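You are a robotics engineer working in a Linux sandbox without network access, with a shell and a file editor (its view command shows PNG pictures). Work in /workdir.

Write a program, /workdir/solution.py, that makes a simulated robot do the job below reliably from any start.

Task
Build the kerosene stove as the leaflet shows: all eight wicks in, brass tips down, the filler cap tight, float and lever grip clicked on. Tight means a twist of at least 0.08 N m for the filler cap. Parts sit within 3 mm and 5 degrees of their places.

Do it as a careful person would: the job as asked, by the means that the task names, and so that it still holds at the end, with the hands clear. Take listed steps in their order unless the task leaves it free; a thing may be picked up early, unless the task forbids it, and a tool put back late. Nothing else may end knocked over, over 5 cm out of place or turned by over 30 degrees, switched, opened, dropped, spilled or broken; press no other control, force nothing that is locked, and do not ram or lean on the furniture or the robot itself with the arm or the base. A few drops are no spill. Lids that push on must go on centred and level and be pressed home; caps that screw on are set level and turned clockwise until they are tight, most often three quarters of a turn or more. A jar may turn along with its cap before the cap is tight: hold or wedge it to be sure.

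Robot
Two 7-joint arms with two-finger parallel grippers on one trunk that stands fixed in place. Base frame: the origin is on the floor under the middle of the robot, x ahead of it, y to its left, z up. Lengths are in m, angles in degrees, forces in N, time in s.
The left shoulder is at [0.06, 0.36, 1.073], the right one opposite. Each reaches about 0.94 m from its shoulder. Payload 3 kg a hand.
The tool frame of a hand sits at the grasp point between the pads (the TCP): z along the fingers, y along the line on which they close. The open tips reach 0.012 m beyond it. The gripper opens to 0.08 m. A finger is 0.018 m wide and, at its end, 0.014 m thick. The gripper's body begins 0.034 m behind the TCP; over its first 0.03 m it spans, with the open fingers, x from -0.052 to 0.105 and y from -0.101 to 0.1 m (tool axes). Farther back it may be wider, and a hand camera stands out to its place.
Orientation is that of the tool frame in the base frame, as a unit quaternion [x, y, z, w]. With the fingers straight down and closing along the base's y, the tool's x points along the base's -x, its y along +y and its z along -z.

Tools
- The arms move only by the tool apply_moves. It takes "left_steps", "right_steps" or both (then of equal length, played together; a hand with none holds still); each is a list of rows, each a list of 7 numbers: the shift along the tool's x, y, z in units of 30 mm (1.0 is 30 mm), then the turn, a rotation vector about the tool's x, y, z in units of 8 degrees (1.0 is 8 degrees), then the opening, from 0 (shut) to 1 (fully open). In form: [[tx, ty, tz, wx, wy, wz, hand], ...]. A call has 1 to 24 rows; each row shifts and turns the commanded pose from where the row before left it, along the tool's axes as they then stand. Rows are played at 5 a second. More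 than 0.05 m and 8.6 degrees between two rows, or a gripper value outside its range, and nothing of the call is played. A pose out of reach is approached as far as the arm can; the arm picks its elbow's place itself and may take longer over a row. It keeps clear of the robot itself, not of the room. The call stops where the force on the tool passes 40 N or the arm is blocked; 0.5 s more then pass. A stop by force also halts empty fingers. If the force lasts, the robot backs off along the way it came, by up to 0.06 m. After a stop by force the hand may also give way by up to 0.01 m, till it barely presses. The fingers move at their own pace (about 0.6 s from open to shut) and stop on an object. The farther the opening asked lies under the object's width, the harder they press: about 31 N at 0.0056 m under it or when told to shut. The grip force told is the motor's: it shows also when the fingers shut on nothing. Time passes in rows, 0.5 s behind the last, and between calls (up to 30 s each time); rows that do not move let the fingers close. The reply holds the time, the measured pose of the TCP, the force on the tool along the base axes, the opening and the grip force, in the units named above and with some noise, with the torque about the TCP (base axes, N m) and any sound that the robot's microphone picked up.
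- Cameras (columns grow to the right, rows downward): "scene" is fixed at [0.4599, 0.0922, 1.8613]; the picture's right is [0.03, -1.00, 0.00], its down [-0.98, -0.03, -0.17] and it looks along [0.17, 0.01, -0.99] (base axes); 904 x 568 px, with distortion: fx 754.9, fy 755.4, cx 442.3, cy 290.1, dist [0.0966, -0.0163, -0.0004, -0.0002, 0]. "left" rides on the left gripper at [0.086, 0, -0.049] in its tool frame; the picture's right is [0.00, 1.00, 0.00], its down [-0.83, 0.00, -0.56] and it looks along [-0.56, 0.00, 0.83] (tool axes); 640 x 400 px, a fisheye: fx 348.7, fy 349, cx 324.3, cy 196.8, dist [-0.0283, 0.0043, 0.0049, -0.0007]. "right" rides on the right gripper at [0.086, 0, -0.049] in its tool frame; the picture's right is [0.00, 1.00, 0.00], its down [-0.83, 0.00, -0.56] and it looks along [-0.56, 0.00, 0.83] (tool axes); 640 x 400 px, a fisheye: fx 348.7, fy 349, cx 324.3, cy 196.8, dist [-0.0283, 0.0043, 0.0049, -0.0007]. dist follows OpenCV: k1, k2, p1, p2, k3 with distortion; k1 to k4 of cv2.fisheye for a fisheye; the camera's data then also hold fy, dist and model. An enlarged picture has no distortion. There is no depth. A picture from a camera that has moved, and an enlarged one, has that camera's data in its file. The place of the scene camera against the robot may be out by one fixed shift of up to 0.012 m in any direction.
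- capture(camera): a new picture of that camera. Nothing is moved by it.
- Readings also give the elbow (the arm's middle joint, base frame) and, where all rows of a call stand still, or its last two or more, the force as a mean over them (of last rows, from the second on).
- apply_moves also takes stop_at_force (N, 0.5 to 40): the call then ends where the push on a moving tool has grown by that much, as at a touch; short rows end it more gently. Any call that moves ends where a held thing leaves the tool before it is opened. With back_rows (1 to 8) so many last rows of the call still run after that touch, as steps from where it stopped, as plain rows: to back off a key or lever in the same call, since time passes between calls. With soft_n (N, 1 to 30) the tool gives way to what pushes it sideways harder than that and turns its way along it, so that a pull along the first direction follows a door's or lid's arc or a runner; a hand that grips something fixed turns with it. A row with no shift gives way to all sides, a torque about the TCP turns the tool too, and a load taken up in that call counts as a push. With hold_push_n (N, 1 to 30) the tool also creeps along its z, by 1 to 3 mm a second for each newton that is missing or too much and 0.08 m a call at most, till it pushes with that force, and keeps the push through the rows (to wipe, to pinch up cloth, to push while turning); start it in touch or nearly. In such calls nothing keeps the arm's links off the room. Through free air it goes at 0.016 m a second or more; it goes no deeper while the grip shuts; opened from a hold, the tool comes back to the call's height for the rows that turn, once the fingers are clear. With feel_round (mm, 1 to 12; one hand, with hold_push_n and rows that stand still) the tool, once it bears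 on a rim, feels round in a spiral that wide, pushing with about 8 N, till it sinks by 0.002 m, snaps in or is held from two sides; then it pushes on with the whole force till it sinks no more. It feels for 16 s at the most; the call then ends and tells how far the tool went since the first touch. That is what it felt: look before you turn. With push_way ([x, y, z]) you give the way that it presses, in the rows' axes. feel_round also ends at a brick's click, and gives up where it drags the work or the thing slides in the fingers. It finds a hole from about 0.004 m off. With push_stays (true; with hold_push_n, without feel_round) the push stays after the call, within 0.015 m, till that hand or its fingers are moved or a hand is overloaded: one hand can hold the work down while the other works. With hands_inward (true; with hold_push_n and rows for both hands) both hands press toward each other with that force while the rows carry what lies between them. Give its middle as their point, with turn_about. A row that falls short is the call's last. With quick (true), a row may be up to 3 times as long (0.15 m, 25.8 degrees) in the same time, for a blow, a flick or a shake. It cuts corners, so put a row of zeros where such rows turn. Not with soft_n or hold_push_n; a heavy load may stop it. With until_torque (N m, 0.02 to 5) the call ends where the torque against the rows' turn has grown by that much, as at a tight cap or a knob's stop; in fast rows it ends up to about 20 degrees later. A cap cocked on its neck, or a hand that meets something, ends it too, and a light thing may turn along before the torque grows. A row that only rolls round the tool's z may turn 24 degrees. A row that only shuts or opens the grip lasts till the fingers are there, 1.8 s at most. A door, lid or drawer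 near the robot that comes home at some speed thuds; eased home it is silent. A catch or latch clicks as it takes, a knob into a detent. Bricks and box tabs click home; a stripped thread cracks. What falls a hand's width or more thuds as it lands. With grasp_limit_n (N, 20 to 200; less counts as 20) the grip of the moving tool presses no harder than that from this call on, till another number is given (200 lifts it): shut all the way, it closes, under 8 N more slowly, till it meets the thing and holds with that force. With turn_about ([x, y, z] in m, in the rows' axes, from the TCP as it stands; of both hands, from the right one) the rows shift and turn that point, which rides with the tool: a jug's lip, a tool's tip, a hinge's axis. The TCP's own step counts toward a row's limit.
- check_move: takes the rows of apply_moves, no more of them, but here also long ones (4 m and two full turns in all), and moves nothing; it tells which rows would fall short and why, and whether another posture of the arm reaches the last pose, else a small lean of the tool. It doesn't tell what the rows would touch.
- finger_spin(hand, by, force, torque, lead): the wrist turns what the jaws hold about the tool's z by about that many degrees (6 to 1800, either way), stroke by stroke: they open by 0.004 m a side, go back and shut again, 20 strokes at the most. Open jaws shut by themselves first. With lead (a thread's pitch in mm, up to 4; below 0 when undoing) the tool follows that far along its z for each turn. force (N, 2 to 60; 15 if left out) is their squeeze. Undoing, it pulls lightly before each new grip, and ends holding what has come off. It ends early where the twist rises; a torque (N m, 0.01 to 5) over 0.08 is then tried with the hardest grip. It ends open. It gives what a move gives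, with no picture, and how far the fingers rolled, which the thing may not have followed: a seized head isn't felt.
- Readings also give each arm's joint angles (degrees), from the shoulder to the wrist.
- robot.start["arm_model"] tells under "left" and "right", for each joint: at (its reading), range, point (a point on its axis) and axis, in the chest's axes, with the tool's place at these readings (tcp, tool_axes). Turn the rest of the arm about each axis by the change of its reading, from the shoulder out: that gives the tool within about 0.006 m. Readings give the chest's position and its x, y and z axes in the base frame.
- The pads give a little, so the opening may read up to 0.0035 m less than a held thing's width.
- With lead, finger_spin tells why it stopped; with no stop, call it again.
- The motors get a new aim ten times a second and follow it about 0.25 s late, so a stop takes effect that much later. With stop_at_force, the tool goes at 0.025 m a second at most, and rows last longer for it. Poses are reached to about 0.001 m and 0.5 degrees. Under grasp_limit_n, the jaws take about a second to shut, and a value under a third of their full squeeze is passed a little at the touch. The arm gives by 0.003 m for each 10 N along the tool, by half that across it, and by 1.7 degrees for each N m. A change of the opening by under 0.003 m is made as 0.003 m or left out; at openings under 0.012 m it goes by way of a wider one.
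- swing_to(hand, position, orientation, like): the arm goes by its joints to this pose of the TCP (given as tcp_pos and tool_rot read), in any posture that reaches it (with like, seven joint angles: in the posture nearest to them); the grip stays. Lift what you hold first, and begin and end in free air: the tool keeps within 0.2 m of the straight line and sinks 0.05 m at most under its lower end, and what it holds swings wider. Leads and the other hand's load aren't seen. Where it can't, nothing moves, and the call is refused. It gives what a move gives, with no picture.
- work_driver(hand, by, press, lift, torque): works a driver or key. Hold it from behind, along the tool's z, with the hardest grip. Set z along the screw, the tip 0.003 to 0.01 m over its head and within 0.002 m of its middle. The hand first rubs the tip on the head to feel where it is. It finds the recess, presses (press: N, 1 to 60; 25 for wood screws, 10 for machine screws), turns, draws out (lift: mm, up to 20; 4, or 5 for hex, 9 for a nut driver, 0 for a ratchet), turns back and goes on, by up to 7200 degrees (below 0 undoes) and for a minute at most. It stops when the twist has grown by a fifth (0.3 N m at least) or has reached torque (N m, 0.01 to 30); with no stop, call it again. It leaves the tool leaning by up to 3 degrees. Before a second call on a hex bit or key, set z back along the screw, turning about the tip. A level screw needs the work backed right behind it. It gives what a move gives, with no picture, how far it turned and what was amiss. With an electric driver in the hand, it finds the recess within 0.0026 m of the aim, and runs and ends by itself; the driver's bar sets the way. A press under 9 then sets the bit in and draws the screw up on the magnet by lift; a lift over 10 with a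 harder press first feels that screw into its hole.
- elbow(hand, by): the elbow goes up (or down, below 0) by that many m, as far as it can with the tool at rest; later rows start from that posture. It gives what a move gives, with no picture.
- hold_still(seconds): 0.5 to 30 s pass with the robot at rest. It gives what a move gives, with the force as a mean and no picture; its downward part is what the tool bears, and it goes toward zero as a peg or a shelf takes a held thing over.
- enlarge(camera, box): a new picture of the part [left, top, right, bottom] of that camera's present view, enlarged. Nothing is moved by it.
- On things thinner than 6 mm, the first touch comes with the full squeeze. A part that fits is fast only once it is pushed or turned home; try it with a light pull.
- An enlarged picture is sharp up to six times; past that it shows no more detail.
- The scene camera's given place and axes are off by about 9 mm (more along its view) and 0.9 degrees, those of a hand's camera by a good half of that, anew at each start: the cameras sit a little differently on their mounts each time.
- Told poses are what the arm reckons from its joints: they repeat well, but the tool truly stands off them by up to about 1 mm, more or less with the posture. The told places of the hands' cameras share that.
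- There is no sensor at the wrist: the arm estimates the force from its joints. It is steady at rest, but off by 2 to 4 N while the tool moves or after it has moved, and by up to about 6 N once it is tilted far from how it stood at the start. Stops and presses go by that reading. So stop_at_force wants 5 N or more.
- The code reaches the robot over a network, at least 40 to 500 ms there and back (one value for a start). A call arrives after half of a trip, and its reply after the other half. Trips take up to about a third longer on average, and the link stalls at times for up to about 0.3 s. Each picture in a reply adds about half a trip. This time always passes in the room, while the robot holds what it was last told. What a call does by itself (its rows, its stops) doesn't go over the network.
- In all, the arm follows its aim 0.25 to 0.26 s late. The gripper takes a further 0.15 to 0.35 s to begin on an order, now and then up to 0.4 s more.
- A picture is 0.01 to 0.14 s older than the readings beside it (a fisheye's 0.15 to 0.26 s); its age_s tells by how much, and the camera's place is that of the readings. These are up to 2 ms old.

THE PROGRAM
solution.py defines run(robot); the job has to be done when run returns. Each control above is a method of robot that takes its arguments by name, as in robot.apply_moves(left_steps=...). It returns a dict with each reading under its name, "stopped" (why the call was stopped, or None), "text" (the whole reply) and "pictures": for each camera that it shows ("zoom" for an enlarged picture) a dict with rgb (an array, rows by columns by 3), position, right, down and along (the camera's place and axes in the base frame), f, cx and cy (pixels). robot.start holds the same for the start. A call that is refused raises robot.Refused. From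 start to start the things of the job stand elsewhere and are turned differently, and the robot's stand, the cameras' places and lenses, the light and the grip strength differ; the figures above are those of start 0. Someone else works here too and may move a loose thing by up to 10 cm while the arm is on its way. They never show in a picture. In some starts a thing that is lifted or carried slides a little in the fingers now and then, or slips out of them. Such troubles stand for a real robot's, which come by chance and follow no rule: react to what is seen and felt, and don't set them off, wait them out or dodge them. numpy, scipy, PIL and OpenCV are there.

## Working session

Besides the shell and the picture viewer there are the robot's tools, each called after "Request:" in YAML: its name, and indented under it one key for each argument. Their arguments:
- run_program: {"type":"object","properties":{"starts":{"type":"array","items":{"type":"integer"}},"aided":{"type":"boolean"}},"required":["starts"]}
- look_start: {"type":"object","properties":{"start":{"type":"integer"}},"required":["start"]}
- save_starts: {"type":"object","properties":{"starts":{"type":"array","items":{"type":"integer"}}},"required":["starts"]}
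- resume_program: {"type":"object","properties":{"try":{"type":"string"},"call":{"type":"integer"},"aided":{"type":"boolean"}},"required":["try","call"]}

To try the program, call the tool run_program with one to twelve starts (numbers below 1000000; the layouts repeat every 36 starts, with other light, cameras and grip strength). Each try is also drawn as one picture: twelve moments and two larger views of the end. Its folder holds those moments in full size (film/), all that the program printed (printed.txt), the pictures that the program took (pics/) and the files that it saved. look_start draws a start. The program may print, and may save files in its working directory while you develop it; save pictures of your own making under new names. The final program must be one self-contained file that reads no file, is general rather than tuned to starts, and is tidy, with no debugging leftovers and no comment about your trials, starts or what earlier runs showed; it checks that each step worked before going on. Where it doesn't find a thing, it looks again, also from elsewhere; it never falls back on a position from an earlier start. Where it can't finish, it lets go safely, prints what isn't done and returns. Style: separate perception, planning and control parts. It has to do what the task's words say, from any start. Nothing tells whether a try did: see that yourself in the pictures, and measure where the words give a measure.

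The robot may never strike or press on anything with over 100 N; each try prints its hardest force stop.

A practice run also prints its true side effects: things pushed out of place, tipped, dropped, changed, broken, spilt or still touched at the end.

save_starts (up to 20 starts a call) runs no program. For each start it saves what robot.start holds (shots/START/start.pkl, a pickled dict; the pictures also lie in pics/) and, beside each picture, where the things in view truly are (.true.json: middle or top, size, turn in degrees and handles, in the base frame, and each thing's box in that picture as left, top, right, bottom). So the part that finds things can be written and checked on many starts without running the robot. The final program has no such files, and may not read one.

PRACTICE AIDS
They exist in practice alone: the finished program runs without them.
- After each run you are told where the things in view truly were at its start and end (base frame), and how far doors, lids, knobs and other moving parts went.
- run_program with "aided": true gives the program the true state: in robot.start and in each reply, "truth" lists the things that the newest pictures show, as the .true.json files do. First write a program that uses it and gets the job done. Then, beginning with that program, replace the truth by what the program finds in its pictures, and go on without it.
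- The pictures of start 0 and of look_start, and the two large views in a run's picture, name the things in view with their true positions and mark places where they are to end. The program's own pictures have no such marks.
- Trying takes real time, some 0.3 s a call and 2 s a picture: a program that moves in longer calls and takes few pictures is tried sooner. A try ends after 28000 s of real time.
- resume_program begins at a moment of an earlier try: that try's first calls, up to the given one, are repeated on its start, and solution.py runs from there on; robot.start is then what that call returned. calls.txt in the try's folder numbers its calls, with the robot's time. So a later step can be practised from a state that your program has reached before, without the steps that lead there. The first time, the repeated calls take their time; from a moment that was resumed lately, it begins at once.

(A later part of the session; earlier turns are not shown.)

```bash
cd /workdir && ls && wc -l src/*.py
```

```text
body.py
build.sh
explore_lib.py
m1.py
m2.py
m3.py
m4.py
m5.py
m6.py
m7.py
m8.py
m9.py
meas.py
mont.py
pics
runs
sheet.py
shots
solution.py
src
start0
t1.py
t2.py
t3.py
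t4.py
t5.py
t6.py
t7.py
t8.py
t9.py
tmp
tools.py
  285 src/a_geometry.py
   95 src/b_shapes.py
  179 src/c_vision.py
  292 src/d_scene.py
  118 src/e_planning.py
  332 src/f_planner.py
  127 src/g_control.py
  174 src/h_lookout.py
  210 src/y_job.py
  105 src/z_dev.py
 1917 total
```

```bash
cd /workdir && cat src/a_geometry.py src/b_shapes.py src/c_vision.py
```

```text
"""Builds the eight-wick kerosene stove with two arms, by the hand cameras and by touch.

The file has five parts: geometry, the shapes of the things, perception, planning and control.
Lengths are in metres unless a name or a note says millimetres. A pose is a 4 x 4 matrix; the
pose of a part has its origin in the middle of the part's foot and its z along the part's axis.
"""
from collections import namedtuple
from dataclasses import dataclass

import cv2
import numpy as np
from scipy.optimize import least_squares
from scipy.spatial.transform import Rotation

MM = 0.001
UP = np.array([0.0, 0.0, 1.0])
HANDS = ("left", "right")


# ======================================================================================
# Geometry
# ======================================================================================

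def unit(v):
    return v / np.maximum(np.linalg.norm(v, axis=-1, keepdims=True), 1e-12)


def frame(rotation=np.eye(3), position=(0, 0, 0)):
    """A pose, or a stack of poses, from rotations and positions."""
    rotation, position = np.asarray(rotation, float), np.asarray(position, float)
    pose = np.zeros(np.broadcast_shapes(rotation.shape[:-2], position.shape[:-1]) + (4, 4))
    pose[..., :3, :3], pose[..., :3, 3], pose[..., 3, 3] = rotation, position, 1
    return pose


def shift(x=0.0, y=0.0, z=0.0):
    return frame(position=np.stack(np.broadcast_arrays(x, y, z), -1))


def turn(axis, degrees):
    """The turn, or a stack of turns, about the axis "x", "y" or "z"."""
    vectors = np.radians(np.asarray(degrees, float))[..., None] * np.eye(3)["xyz".index(axis)]
    return frame(Rotation.from_rotvec(vectors.reshape(-1, 3)).as_matrix().reshape(vectors.shape + (3,)))


def twist(six):
    """The pose for a shift and a rotation vector."""
    six = np.asarray(six, float)
    return frame(Rotation.from_rotvec(six[..., 3:]).as_matrix(), six[..., :3])


def untwist(pose):
    return np.concatenate([pose[..., :3, 3], Rotation.from_matrix(pose[..., :3, :3]).as_rotvec()], -1)


def inverse(pose):
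    return np.linalg.inv(pose)


def carry(pose, points):
    """Points given in the frame of a pose (or of a stack of poses), in the frame outside it."""
    points = np.asarray(points, float)
    if points.ndim == 1:
        return pose[..., :3, :3] @ points + pose[..., :3, 3]
    return points @ np.swapaxes(pose[..., :3, :3], -1, -2) + pose[..., None, :3, 3]


def with_axis(position, axis):
    """A pose with its z along the axis and its y level."""
    axis = unit(np.asarray(axis, float))
    side = np.cross(UP, axis)
    side = unit(side) if np.linalg.norm(side) > 1e-4 else np.array([0.0, 1.0, 0.0])
    return frame(np.stack([np.cross(side, axis), side, axis], 1), position)


def polar(radius, degrees):
    return radius * np.cos(np.radians(degrees)), radius * np.sin(np.radians(degrees))


def angle_between(a, b):
    return np.degrees(np.arccos(np.clip(np.sum(unit(a) * unit(b), -1), -1, 1)))


def lean(pose):
    """By how many degrees the z of a pose leans from the vertical."""
    return angle_between(pose[..., :3, 2], UP)


def heading(pose):
    return np.degrees(np.arctan2(pose[..., 1, 0], pose[..., 0, 0]))


def wrapped(degrees):
    return (degrees + 180) % 360 - 180


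def raised(pose, by):
    return shift(z=by) @ pose


def hand_down(yaw, tilt):
    """The tool's turn with its camera toward the heading `yaw` and its fingers leaning that way by `tilt`."""
    return turn("z", yaw) @ turn("y", -np.asarray(tilt)) @ turn("x", 180)


def grid(*axes):
    """Every combination of the values, one array for each axis."""
    return [a.ravel() for a in np.meshgrid(*axes, indexing="ij")]


class Turned:
    """A turned solid: a closed outline of (radius, height) in mm, anticlockwise, about an upright axis.

    The corners named in `faint` make no edge that a camera could rely on."""

    def __init__(self, outline, at=(0, 0), faint=(), clear=False):
        self.corners = np.array(outline, float) * MM
        self.at = np.array([*at, 0]) * MM
        self.faint, self.clear = set(faint), clear
        self.sides = np.roll(self.corners, -1, 0) - self.corners
        self.normals = unit(self.sides[:, ::-1] * [1, -1])
        self.radius = self.corners[:, 0].max()
        self.reach = np.hypot(*self.at[:2]) + self.radius
        self.foot, self.top = self.corners[:, 1].min(), self.corners[:, 1].max()

    def edges(self, eye, spacing):
        """Points and tangents of the rims and flanks that an eye sees if nothing is in between."""
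        eye = eye - self.at
        reach, bearing = np.hypot(*eye[:2]), np.arctan2(eye[1], eye[0])
        points, tangents = [np.zeros((0, 3))], [np.zeros((0, 3))]
        for i, (r, z) in enumerate(self.corners):
            if r > 0 and i not in self.faint:
                a = np.linspace(0, 2 * np.pi, int(np.clip(2 * np.pi * r / spacing, 14, 150)), endpoint=False)
                before, after = [n[0] * (reach * np.cos(a - bearing) - r) + n[1] * (eye[2] - z) > 0
                                 for n in (self.normals[i - 1], self.normals[i])]
                convex = self.sides[i - 1] @ self.normals[i] > 0
                a = a[before | after if convex else before & after]
                points.append(np.stack([r * np.cos(a), r * np.sin(a), z + 0 * a], 1))
                tangents.append(np.stack([-np.sin(a), np.cos(a), 0 * a], 1))
            (out, rise), (dr, dz) = self.normals[i], self.sides[i]
            if out > 0.2 and r + dr > 0 and abs(r - rise * (eye[2] - z) / out) < reach:
                spread = np.arccos((r - rise * (eye[2] - z) / out) / reach)
                count = int(np.clip(round(np.hypot(dr, dz) / spacing), 1, 40))
                along = (np.arange(count)[:, None] + 0.5) / count
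                for a in (bearing - spread, bearing + spread):
                    line = np.array([dr * np.cos(a), dr * np.sin(a), dz])
                    points.append([r * np.cos(a), r * np.sin(a), z] + along * line)
                    tangents.append(np.tile(unit(line), (count, 1)))
        return np.vstack(points) + self.at, np.vstack(tangents)

    def hides(self, points, eye, slack=0.6 * MM):
        """Which points lie behind this solid as seen from the eye."""
        hidden = np.zeros(len(points), bool)
        if self.clear:
            return hidden
        start, way = points - self.at, unit(eye - points)
        middle = np.array([0, 0, (self.foot + self.top) / 2])
        near = np.linalg.norm(np.cross(middle - start, way), axis=1) < np.hypot(self.radius, middle[2] - self.foot)
        start, way, far = start[near, None], way[near, None], np.linalg.norm(eye - points[near], axis=1)[:, None]
        (r, z), (dr, dz) = self.corners.T, self.sides.T
        flat = np.abs(dz) < 1e-6
        with np.errstate(divide="ignore", invalid="ignore"):
            t = (z - start[..., 2]) / way[..., 2]
            share = (np.linalg.norm(start[..., :2] + t[..., None] * way[..., :2], axis=-1) - r) / dr
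            hit = flat & (t > slack) & (t < far) & (share >= 0) & (share <= 1)
            base, slope = r + dr / dz * (start[..., 2] - z), dr / dz * way[..., 2]
            a = np.sum(way[..., :2] ** 2, -1) - slope ** 2
            b = np.sum(way[..., :2] * start[..., :2], -1) - base * slope
            root = np.sqrt(b ** 2 - a * (np.sum(start[..., :2] ** 2, -1) - base ** 2))
            for t in ((-b - root) / a, (-b + root) / a):
                share = (start[..., 2] + t * way[..., 2] - z) / dz
                hit |= ~flat & (t > slack) & (t < far) & (share >= 0) & (share <= 1)
        hidden[near] = hit.any(1)
        return hidden

    def skin(self, spacing):
        points = []
        for corner, side in zip(self.corners, self.sides):
            for share in np.linspace(0, 1, int(np.hypot(*side) / spacing) + 1, endpoint=False):
                r, z = corner + share * side
                a = np.linspace(0, 360, int(2 * np.pi * r / spacing) + 6, endpoint=False)
                points.append(np.stack([*polar(r, a), z + 0 * a], 1))
        return np.vstack(points) + self.at

    def pillars(self):
        ends = np.stack([self.corners, self.corners + self.sides], 1)[self.normals[:, 1] > 0.1]
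        return [(*self.at[:2], 0, 0, 0, *sorted(e[:, 0]), e[:, 1].max()) for e in ends]


class Block:
    """A box: its ranges in mm along x, y and z, turned by `yaw` about the thing's axis and by `pitch` about its own y."""

    def __init__(self, xs, ys, zs, yaw=0, pitch=0):
        ranges = np.sort(np.array([xs, ys, zs], float)) * MM
        self.pose = turn("z", yaw) @ frame(position=ranges.mean(1)) @ turn("y", pitch)
        self.half = (ranges[:, 1] - ranges[:, 0]) / 2
        self.reach, self.top = np.hypot(*np.abs(ranges[:2]).max(1)), ranges[2, 1]

    def edges(self, eye, spacing):
        eye = carry(inverse(self.pose), eye)
        points, tangents = [np.zeros((0, 3))], [np.zeros((0, 3))]
        for k, a, b in zip(*grid(range(3), (-1, 1), (-1, 1))):
            i, j = (k + 1) % 3, (k + 2) % 3
            if a * eye[i] > self.half[i] or b * eye[j] > self.half[j]:
                count = int(np.clip(2 * self.half[k] / spacing, 1, 80))
                line = np.zeros((count, 3))
                line[:, i], line[:, j], line[:, k] = a, b, (2 * np.arange(count) + 1) / count - 1
                points.append(line * self.half)
                tangents.append(np.tile(self.pose[:3, k], (count, 1)))
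        return carry(self.pose, np.vstack(points)), np.vstack(tangents)

    def hides(self, points, eye, slack=0.6 * MM):
        back = inverse(self.pose)
        start, way = carry(back, points), carry(back, eye) - carry(back, points)
        far = np.linalg.norm(way, axis=1)
        with np.errstate(divide="ignore", invalid="ignore"):
            t = np.stack([(side * self.half - start) / unit(way) for side in (-1, 1)])
        return np.minimum(t.max(0).min(1), far) > np.maximum(t.min(0).max(1), 0) + slack

    def skin(self, spacing):
        cells = np.stack(grid(*[np.linspace(-1, 1, int(2 * h / spacing) + 2) for h in self.half]), 1)
        return carry(self.pose, cells[np.abs(cells).max(1) == 1] * self.half)

    def pillars(self):
        return [(*self.pose[:2, 3], heading(self.pose), *self.half[:2], 0, 0, self.top)]


class Wire:
    """A straight edge between two points (mm) that hides nothing."""

    def __init__(self, start, end):
        self.ends = np.array([start, end], float) * MM
        self.reach, self.top = np.hypot(*self.ends[:, :2].T).max(), self.ends[:, 2].max()

    def edges(self, eye, spacing):
        line = self.ends[1] - self.ends[0]
        count = int(np.linalg.norm(line) / spacing) + 1
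        return self.ends[0] + np.outer((np.arange(count) + 0.5) / count, line), np.tile(unit(line), (count, 1))

    def hides(self, points, eye):
        return np.zeros(len(points), bool)


class Shape:
    """A thing made of solids.

    `tint` weighs brightness, redness and yellowness by how well they show the thing's edges."""

    def __init__(self, solids, tint=(1.0, 1.0, 1.0)):
        self.solids, self.tint = solids, tint
        self.radius = max(s.reach for s in solids)
        self.height = max(s.top for s in solids)
        self.middle = np.array([0, 0, self.height / 2])
        self.size = np.hypot(self.radius, self.height / 2)

    def hides(self, points, eye):
        hidden = np.zeros(len(points), bool)
        for solid in self.solids:
            hidden |= solid.hides(points, eye)
        return hidden

    def edges(self, eye, spacing):
        points, tangents = (np.vstack(p) for p in zip(*[s.edges(eye, spacing) for s in self.solids]))
        seen = ~self.hides(points, eye)
        return points[seen], tangents[seen]

    def skin(self, spacing=5 * MM):
        """Points all over the thing."""
        return np.vstack([s.skin(spacing) for s in self.solids])

    def pillars(self, pose):
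        """The thing as upright pillars that reach down to the floor.

        A pillar is a ring round a rectangle: x, y, heading, half length, half width, the ring's
        inner and outer distance from the rectangle, and its top."""
        if lean(pose) > 10:
            level = turn("z", np.degrees(np.arctan2(pose[1, 2], pose[0, 2])))
            skins = [carry(inverse(level) @ pose, s.skin(self.size / 4)) for s in self.solids]
            return np.array([[*carry(level, (s.min(0) + s.max(0)) / 2)[:2], heading(level),
                              *np.ptp(s, axis=0)[:2] / 2, 0, 0, s[:, 2].max()] for s in skins])
        rows = np.array([row for s in self.solids for row in s.pillars()], float)
        rows[:, [0, 1, 7]] = carry(pose, rows[:, [0, 1, 7]])
        rows[:, 2] += heading(pose)
        rows[:, 7] += np.sin(np.radians(lean(pose))) * (rows[:, 3] + rows[:, 6])
        return rows


# ======================================================================================
# The things: their shapes (mm), their seats on the tank and where to hold them
# ======================================================================================

def tube(inside, outside, foot, top, at=(0, 0)):
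    return Turned([(inside, foot), (outside, foot), (outside, top), (inside, top)], at)


def place(at, height, yaw=0):
    return shift(at[0] * MM, at[1] * MM, height * MM) @ turn("z", yaw)


WICK_TUBES = [polar(42, 22.5 + 45 * k) for k in range(8)]
LEG_ANGLES = (0, 120, 240)
LEG_SOCKETS = [polar(85.7, a) for a in LEG_ANGLES]
NECK, FLOAT_SOCKET, LEVER_PIN = polar(84, 180), polar(84, -60), polar(114.1, 60)
RACK_HOLES = list(zip(*grid((-19, 19), (-57, -19, 19, 57))))

TANK = Shape([
    Turned([(0, 0), (99, 0), (99, 51.5), (0, 51.5)], faint=(1,)),
    Turned([(0, 50), (70.1, 50), (70.1, 58.4), (60.7, 58.4), (60.7, 65.5), (48.5, 65.5), (48.5, 72.5),
            (28.1, 72.5), (28.1, 79.5), (0, 79.5)], faint=(1, 3, 5, 7)),
    *[tube(5.24, 6.4, 72, 84.5, at) for at in WICK_TUBES],
    *[tube(6.6, 8.4, 50, 59.6, at) for at in LEG_SOCKETS],
    tube(8.1, 9.6, 50, 63.6, NECK), tube(7.6, 9.85, 50, 64.3, FLOAT_SOCKET), tube(0, 3, 58, 69.3, LEVER_PIN),
    Block((70, 121), (-6, 6), (55, 58), yaw=60)])
RACK = Shape([Block((-35, 35), (-76, 76), (0, 45.3))], tint=(1, 1.5, 1.5))
MAT_THICKNESS, TALLEST = 10.6 * MM, 0.15
MAT = Shape([Block((-170, 170), (-439, 439), (-0.2, 0))], tint=(1, 1.5, 1.5))
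LEAFLET_ROOM = Shape([Block((x, 600), (-700, 700), (0, 1.75 * (x - 170))) for x in range(185, 336, 25)])

WICK = Shape([Turned([(0, 0), (1.8, 0), (3.5, 5), (3.5, 91.3), (2.8, 92), (0, 92)])])
GRIP = Shape([Turned([(0, 14), (3.4, 14), (3.4, 1.3), (4.3, 0), (8.4, 0), (11.5, 4.6), (11.5, 19), (7.9, 23), (0, 23)],
                     faint=(1, 5, 6))], tint=(0.5, 2, 0))
FLOAT = Shape([Turned([(0, 0), (5, 0), (6.2, 2), (6.2, 9.5), (11, 9.5), (11, 13.8), (0, 13.8)]),
               Turned([(0, 13.8), (10.2, 13.8), (10.2, 24.5), (8.1, 28), (0, 28)], faint=(1,), clear=True)])
CAP = Shape([Turned([(0, 11), (11.3, 11), (11.3, 1.9), (12.4, 0), (15, 0), (15, 13), (14.2, 14), (0, 14)], faint=(1,))],
            tint=(1, 1, 1.5))
INNER = Shape([tube(30.3, 32.4, 0, 90)])
OUTER = Shape([tube(50.3, 52.5, 0, 87)])
JACKET = Shape([tube(63.0, 65.2, 0, 82)])
PLATE = Shape([Turned([(0, 0), (28, 0), (30, 4.3), (30, 6), (37, 6), (37, 7.8), (7, 9.7), (7, 20), (0, 20)])])
STAND = Shape([tube(76, 92.8, 118.7, 123.2), *[tube(0, 4.5, 0, 118.7, at) for at in LEG_SOCKETS],
               *[Block((46.7, 91.8), (-2.3, 2.3), (123.2, 139.8), yaw=a) for a in LEG_ANGLES]], tint=(1, 0.3, 0.3))


def fingers(width):
    """The two fingers in the tool frame."""
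    gap = width / MM / 2
    steps = [(0, 14.5, -6.5, 12), (8, 19, -12, -6.5), (8, 24, -17.5, -12), (8, 28, -34, -17.5)]
    return Shape([Block((-9.3, 9.3), (side * (gap + inner), side * (gap + outer)), (back, front))
                  for side in (-1, 1) for inner, outer, back, front in steps])


PALM = Shape([Block((-half, half), (-101, 101), (back, front))
              for half, back, front in ((22, -48, -34), (25, -62, -48), (28, -77, -62), (32, -125, -77))])
WRIST = Shape([Block((-52, -22), (-21, 21), (-90, -43)), Block((71, 101), (-17, 17), (-65, -37), pitch=-34),
               Block((30, 70), (-15, 15), (-95, -55)), tube(0, 46, -280, -125)])
PADS = Shape([Wire(np.multiply(start, (1, side, 1)), np.multiply(end, (1, side, 1))) for side in (-1, 1) for start, end in (
    ((8.7, 40.8, 9.7), (8.7, 52.5, 9.7)), ((8.7, 49.5, -4.6), (8.7, 49.5, 8.4)), ((8.7, 54.45, -3.6), (8.7, 54.45, 7.4)),
    ((8.7, 41, -5.4), (8.7, 47.5, -5.4)), ((-8.7, 40.8, -5.6), (-8.7, 47.5, -5.6)), ((-8, 48.4, -5.6), (7, 48.4, -5.6)),
    ((-8.7, 40.15, -5.1), (-8.7, 40.15, 0.4)))], tint=(1, 0.3, 0.3))
FULL_WIDTH, TIP, PAD_HALF, PAD_MIDDLE = 0.08, 12 * MM, 9.3 * MM, 2.75 * MM


@dataclass
class Kind:
    """A kind of part. Lengths are in mm, heights from the part's foot."""
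    name: str
    shape: Shape
    seats: list             # its places, in the tank's frame
    lows: tuple             # how far down the fingertips come, the best first
    width: float            # its thickness between the pads
    play: tuple             # how much wider the jaws open to come round it, and to let it go
    drops: tuple            # the heights over its seat from which it may be let go, the best first
    wall: float = 0         # how far from its axis it is held
    sides: int = 0          # how many ways round it fits; 0 for any
    cues: tuple = ()        # for a small part, the mixes of brightness, redness and yellowness in which it stands out
    fixing: str = ""        # what is done to it on its seat
    carrier: str = ""       # the part that it sits on, if not the tank


RED, DARK, YELLOW, BRASS = (0, 1, -0.3), (-1, 0, 0), (0, 0, 1), (0.2, -1.8, 1)
KINDS = [
    Kind("lever grip", GRIP, [place(LEVER_PIN, 58.4)], (5, 11), 23, (14, 10), (1.5, 5), cues=(RED,), fixing="click"),
    Kind("float", FLOAT, [place(FLOAT_SOCKET, 54.4)], (14.5,), 20.4, (14, 10), (3,), cues=(RED, DARK), fixing="click"),
    Kind("filler cap", CAP, [place(NECK, 57.4)], (2.5, 6), 30, (12, 6), (0.5,), cues=(BRASS, YELLOW), fixing="screw"),
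    Kind("wick", WICK, [place(at, 8.4) for at in WICK_TUBES], (76,), 7, (13, 10), (30, 40, 50)),
    Kind("inner sleeve", INNER, [place((0, 0), 72.4)], (71,), 65, (15, 10), (1.5,)),
    Kind("outer sleeve", OUTER, [place((0, 0), 65.4)], (78,), 2.2, (12, 4), (2, 4, 6, 9, 13), wall=51.4),
    Kind("heat jacket", JACKET, [place((0, 0), 58.4)], (72,), 2.2, (12, 5), (20, 23, 26), wall=64.1),
    Kind("flame plate", PLATE, [place((0, 0), 156.4)], (10.5,), 14, (14, 10), (1.5,), carrier="inner sleeve"),
    Kind("pot stand", STAND, [place((0, 0), 52.4)], (112,), 16.8, (14, 10), (2,), wall=84.4, sides=3)]

# ======================================================================================
# Perception
# ======================================================================================

def camera_pose(picture):
    axes = Rotation.from_matrix(np.stack([picture["right"], picture["down"], picture["along"]], 1))
    return frame(axes.as_matrix(), picture["position"])


class View:
    """An enlarged picture of a hand camera, with the camera's corrected pose."""

    def __init__(self, picture, tool, lens, mount, width):
        self.tool = frame((camera_pose(picture) @ inverse(lens))[:3, :3], tool[:3, 3])
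        self.told = self.tool @ lens
        self.pose = self.told @ mount
        self.f, self.centre = picture["f"], np.array([picture["cx"], picture["cy"]])
        self.rgb = picture["rgb"]
        self.hidden_by = [(fingers(width), self.tool), (PALM, self.tool)]
        red, green, blue = np.moveaxis(np.log(self.rgb.astype(np.float32) + 14), 2, 0)
        self.colour = np.stack([(red + green + blue) / 3, red - green, (red + green) / 2 - blue], 2)
        self.fields = {}

    @property
    def eye(self):
        return self.pose[:3, 3]

    def project(self, points):
        local = (points - self.eye) @ self.pose[:3, :3]
        return self.centre + self.f * local[..., :2] / np.maximum(local[..., 2:], 1e-3)

    def rays(self, pixels):
        local = np.concatenate([(pixels - self.centre) / self.f, np.ones(pixels.shape[:-1] + (1,))], -1)
        return unit(local @ self.pose[:3, :3].T)

    def pixel_size(self, points):
        return (points - self.eye) @ self.pose[:3, 2] / self.f

    def shows(self, points, others=()):
        """Which points are in the picture and not behind the hand or one of the (shape, pose) given."""
        pixels = self.project(points)
        seen = np.all((pixels > 3) & (pixels < np.array(self.rgb.shape[1::-1]) - 4), -1)
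        for shape, pose in (*self.hidden_by, *others):
            back = inverse(pose)
            seen[seen] = ~shape.hides(carry(back, points[seen]), carry(back, self.eye))
        return seen

    def tinted(self, tint):
        if tint not in self.fields:
            self.fields[tint] = cv2.GaussianBlur(self.colour * np.float32(tint), (0, 0), 1.0)
        return self.fields[tint]

    def edge_field(self, tint, blur):
        key = (tint, round(blur * 2))
        if key not in self.fields:
            self.fields[key] = edge_field(self.tinted(tint), max(key[1] / 2, 0.6))
        return self.fields[key]


def sample(image, pixels):
    """The image at any array of pixel positions."""
    flat = pixels.reshape(-1, 2).astype(np.float32)
    padded = np.zeros((-(-len(flat) // 1024) * 1024 + 1024, 2), np.float32)
    padded[:len(flat)] = flat
    values = cv2.remap(image, padded.reshape(-1, 1024, 2), None, cv2.INTER_LINEAR, borderMode=cv2.BORDER_REPLICATE)
    return values.reshape(len(padded), -1)[:len(flat)].reshape(pixels.shape[:-1] + image.shape[2:])


def edge_field(image, blur):
    """For each pixel the cosine and sine of twice the direction across its edge, scaled by how clear that is."""
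    gx, gy = cv2.Sobel(image, -1, 1, 0, scale=1 / 8), cv2.Sobel(image, -1, 0, 1, scale=1 / 8)
    tensor = np.stack([(gx * gx - gy * gy).sum(2), (2 * gx * gy).sum(2), (gx * gx + gy * gy).sum(2)], 2)
    floor = max(4 * float(np.percentile(tensor[::4, ::4, 2], 30)), 0.008 ** 2)
    tensor = cv2.GaussianBlur(tensor, (0, 0), blur)
    return tensor[..., :2] / (tensor[..., 2:] + 2 * floor)


def visible_edges(view, shape, pose, others=(), spacing=None):
    """The edge points of a shape that a view shows, and their tangents, in the base frame."""
    spacing = spacing or max(shape.size / 25, 5 * view.pixel_size(carry(pose, shape.middle)))
    points, tangents = shape.edges(carry(inverse(pose), view.eye), spacing)
    points, tangents = carry(pose, points), tangents @ pose[:3, :3].T
    seen = view.shows(points, others)
    return points[seen], tangents[seen]


def edge_support(view, tint, points, tangents, tolerance):
    """From -1 to 1 for each point: how clearly the picture has an edge there that runs along the tangent."""
    pixels = view.project(points)
    along = unit(view.project(points + tangents * MM) - pixels)
    blur = np.clip(tolerance / np.median(view.pixel_size(points)), 0.5, 12)
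    field = sample(view.edge_field(tint, blur), pixels)
    return field[..., 0] * (along[..., 1] ** 2 - along[..., 0] ** 2) - field[..., 1] * 2 * along[..., 0] * along[..., 1]


def support(views, shape, pose, others=(), tolerance=0.1 * MM):
    """The support of all edge points of a shape that the views show."""
    values = [np.zeros(0)]
    for view in views:
        points, tangents = visible_edges(view, shape, pose, others)
        if len(points):
            values.append(edge_support(view, shape.tint, points, tangents, tolerance))
    return np.concatenate(values)


def score(views, shape, pose, others=()):
    """How well the views bear out a shape at a pose: near 0 where it is not, over 0.5 where it is."""
    values = support(views, shape, pose, others)
    return values.sum() / (len(values) + 5)


def evidence(views, shape, pose, moves, tolerance, others=()):
    """For each of a stack of small moves (in the base frame), how much speaks for the shape at the moved pose."""
    total = np.zeros(len(moves))
    for view in views:
        points, tangents = visible_edges(view, shape, pose, others)
        if len(points):
            step = len(points) // 250 + 1
            moved, turned = carry(moves, points[::step]), tangents[::step] @ np.swapaxes(moves[:, :3, :3], 1, 2)
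            total += (edge_support(view, shape.tint, moved, turned, tolerance) - 0.3).sum(1) * step
    return total


def best_move(views, shape, pose, moves, tolerance, others=()):
    return moves[np.argmax(evidence(views, shape, pose, moves, tolerance, others))] @ pose


def nearest_edges(view, tint, points, tangents, reach):
    """For each point, the plane through the eye and the picture's edge beside it, and a weight for it."""
    pixels = view.project(points)
    along = unit(view.project(points + tangents * MM) - pixels)
    across = along[:, ::-1] * [1, -1]
    width = max(reach / np.median(view.pixel_size(points)), 1.5)
    steps = np.arange(-np.ceil(width) - 1, np.ceil(width) + 1.1, 0.5)
    line = pixels[:, None] + across[:, None] * steps[:, None]
    values = sum(sample(view.tinted(tint), line + k * along[:, None]) for k in (-1.5, 0, 1.5)) / 3
    slope, steps = np.linalg.norm(values[:, 2:] - values[:, :-2], axis=2), steps[1:-1]
    peaks = (slope[:, 1:-1] >= slope[:, :-2]) & (slope[:, 1:-1] > slope[:, 2:])
    merit = peaks * np.sqrt(slope[:, 1:-1]) * np.exp(-0.7 * (steps[1:-1] / width) ** 2)
    row, best = np.arange(len(points)), np.argmax(merit, 1) + 1
    before, top, after = slope[row, best - 1], slope[row, best], slope[row, best + 1]
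    offset = steps[best] + np.clip(0.25 * (before - after) / np.minimum(before - 2 * top + after, -1e-9), -0.5, 0.5)
    found = pixels + across * offset[:, None]
    normals = unit(np.cross(view.rays(found), view.rays(found + along)))
    return normals, peaks.any(1) * top ** 2 / (top ** 2 + 0.025 ** 2)


def refine(views, shape, pose, freedom, reaches, others=(), anchor=None, expected=None):
    """Moves a pose till the shape's edges lie on the edges in the views.

    `freedom` tells how far it may stray from the expected pose along (mm) and about (degrees) the axes
    of the `anchor` frame; `reaches` (mm) are how far off an edge is sought in each round."""
    expected = pose if expected is None else expected
    anchor = frame(position=expected[:3, 3]) if anchor is None else anchor
    stiffness = 1 / np.maximum(np.array(freedom) * np.repeat([MM, np.pi / 180], 3), 1e-7) ** 2
    back = inverse(anchor)
    for reach in np.array(reaches) * MM:
        planes = []
        for view in views:
            points, tangents = visible_edges(view, shape, pose, others)
            if len(points):
                normals, weights = nearest_edges(view, shape.tint, points, tangents, reach)
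                noise = np.maximum(reach / 4, 0.6 * view.pixel_size(points))
                planes.append((carry(inverse(pose), points), normals @ anchor[:3, :3],
                               normals @ (view.eye - anchor[:3, 3]), weights, noise))
        if not planes:
            break
        points, normals, levels, weights, noise = (np.concatenate(p) for p in zip(*planes))
        for _ in range(4):
            local = carry(back @ pose, points)
            miss = np.sum(local * normals, 1) - levels
            slopes = np.hstack([normals, np.cross(local, normals)])
            trust = weights / (noise ** 2 + miss ** 2) / 8
            strayed = untwist(back @ pose @ inverse(expected) @ anchor)
            step = np.linalg.solve((slopes.T * trust) @ slopes + np.diag(stiffness),
                                   -(slopes.T * trust) @ miss - stiffness * strayed)
            pose = anchor @ twist(strayed + step) @ back @ expected
    return pose
```

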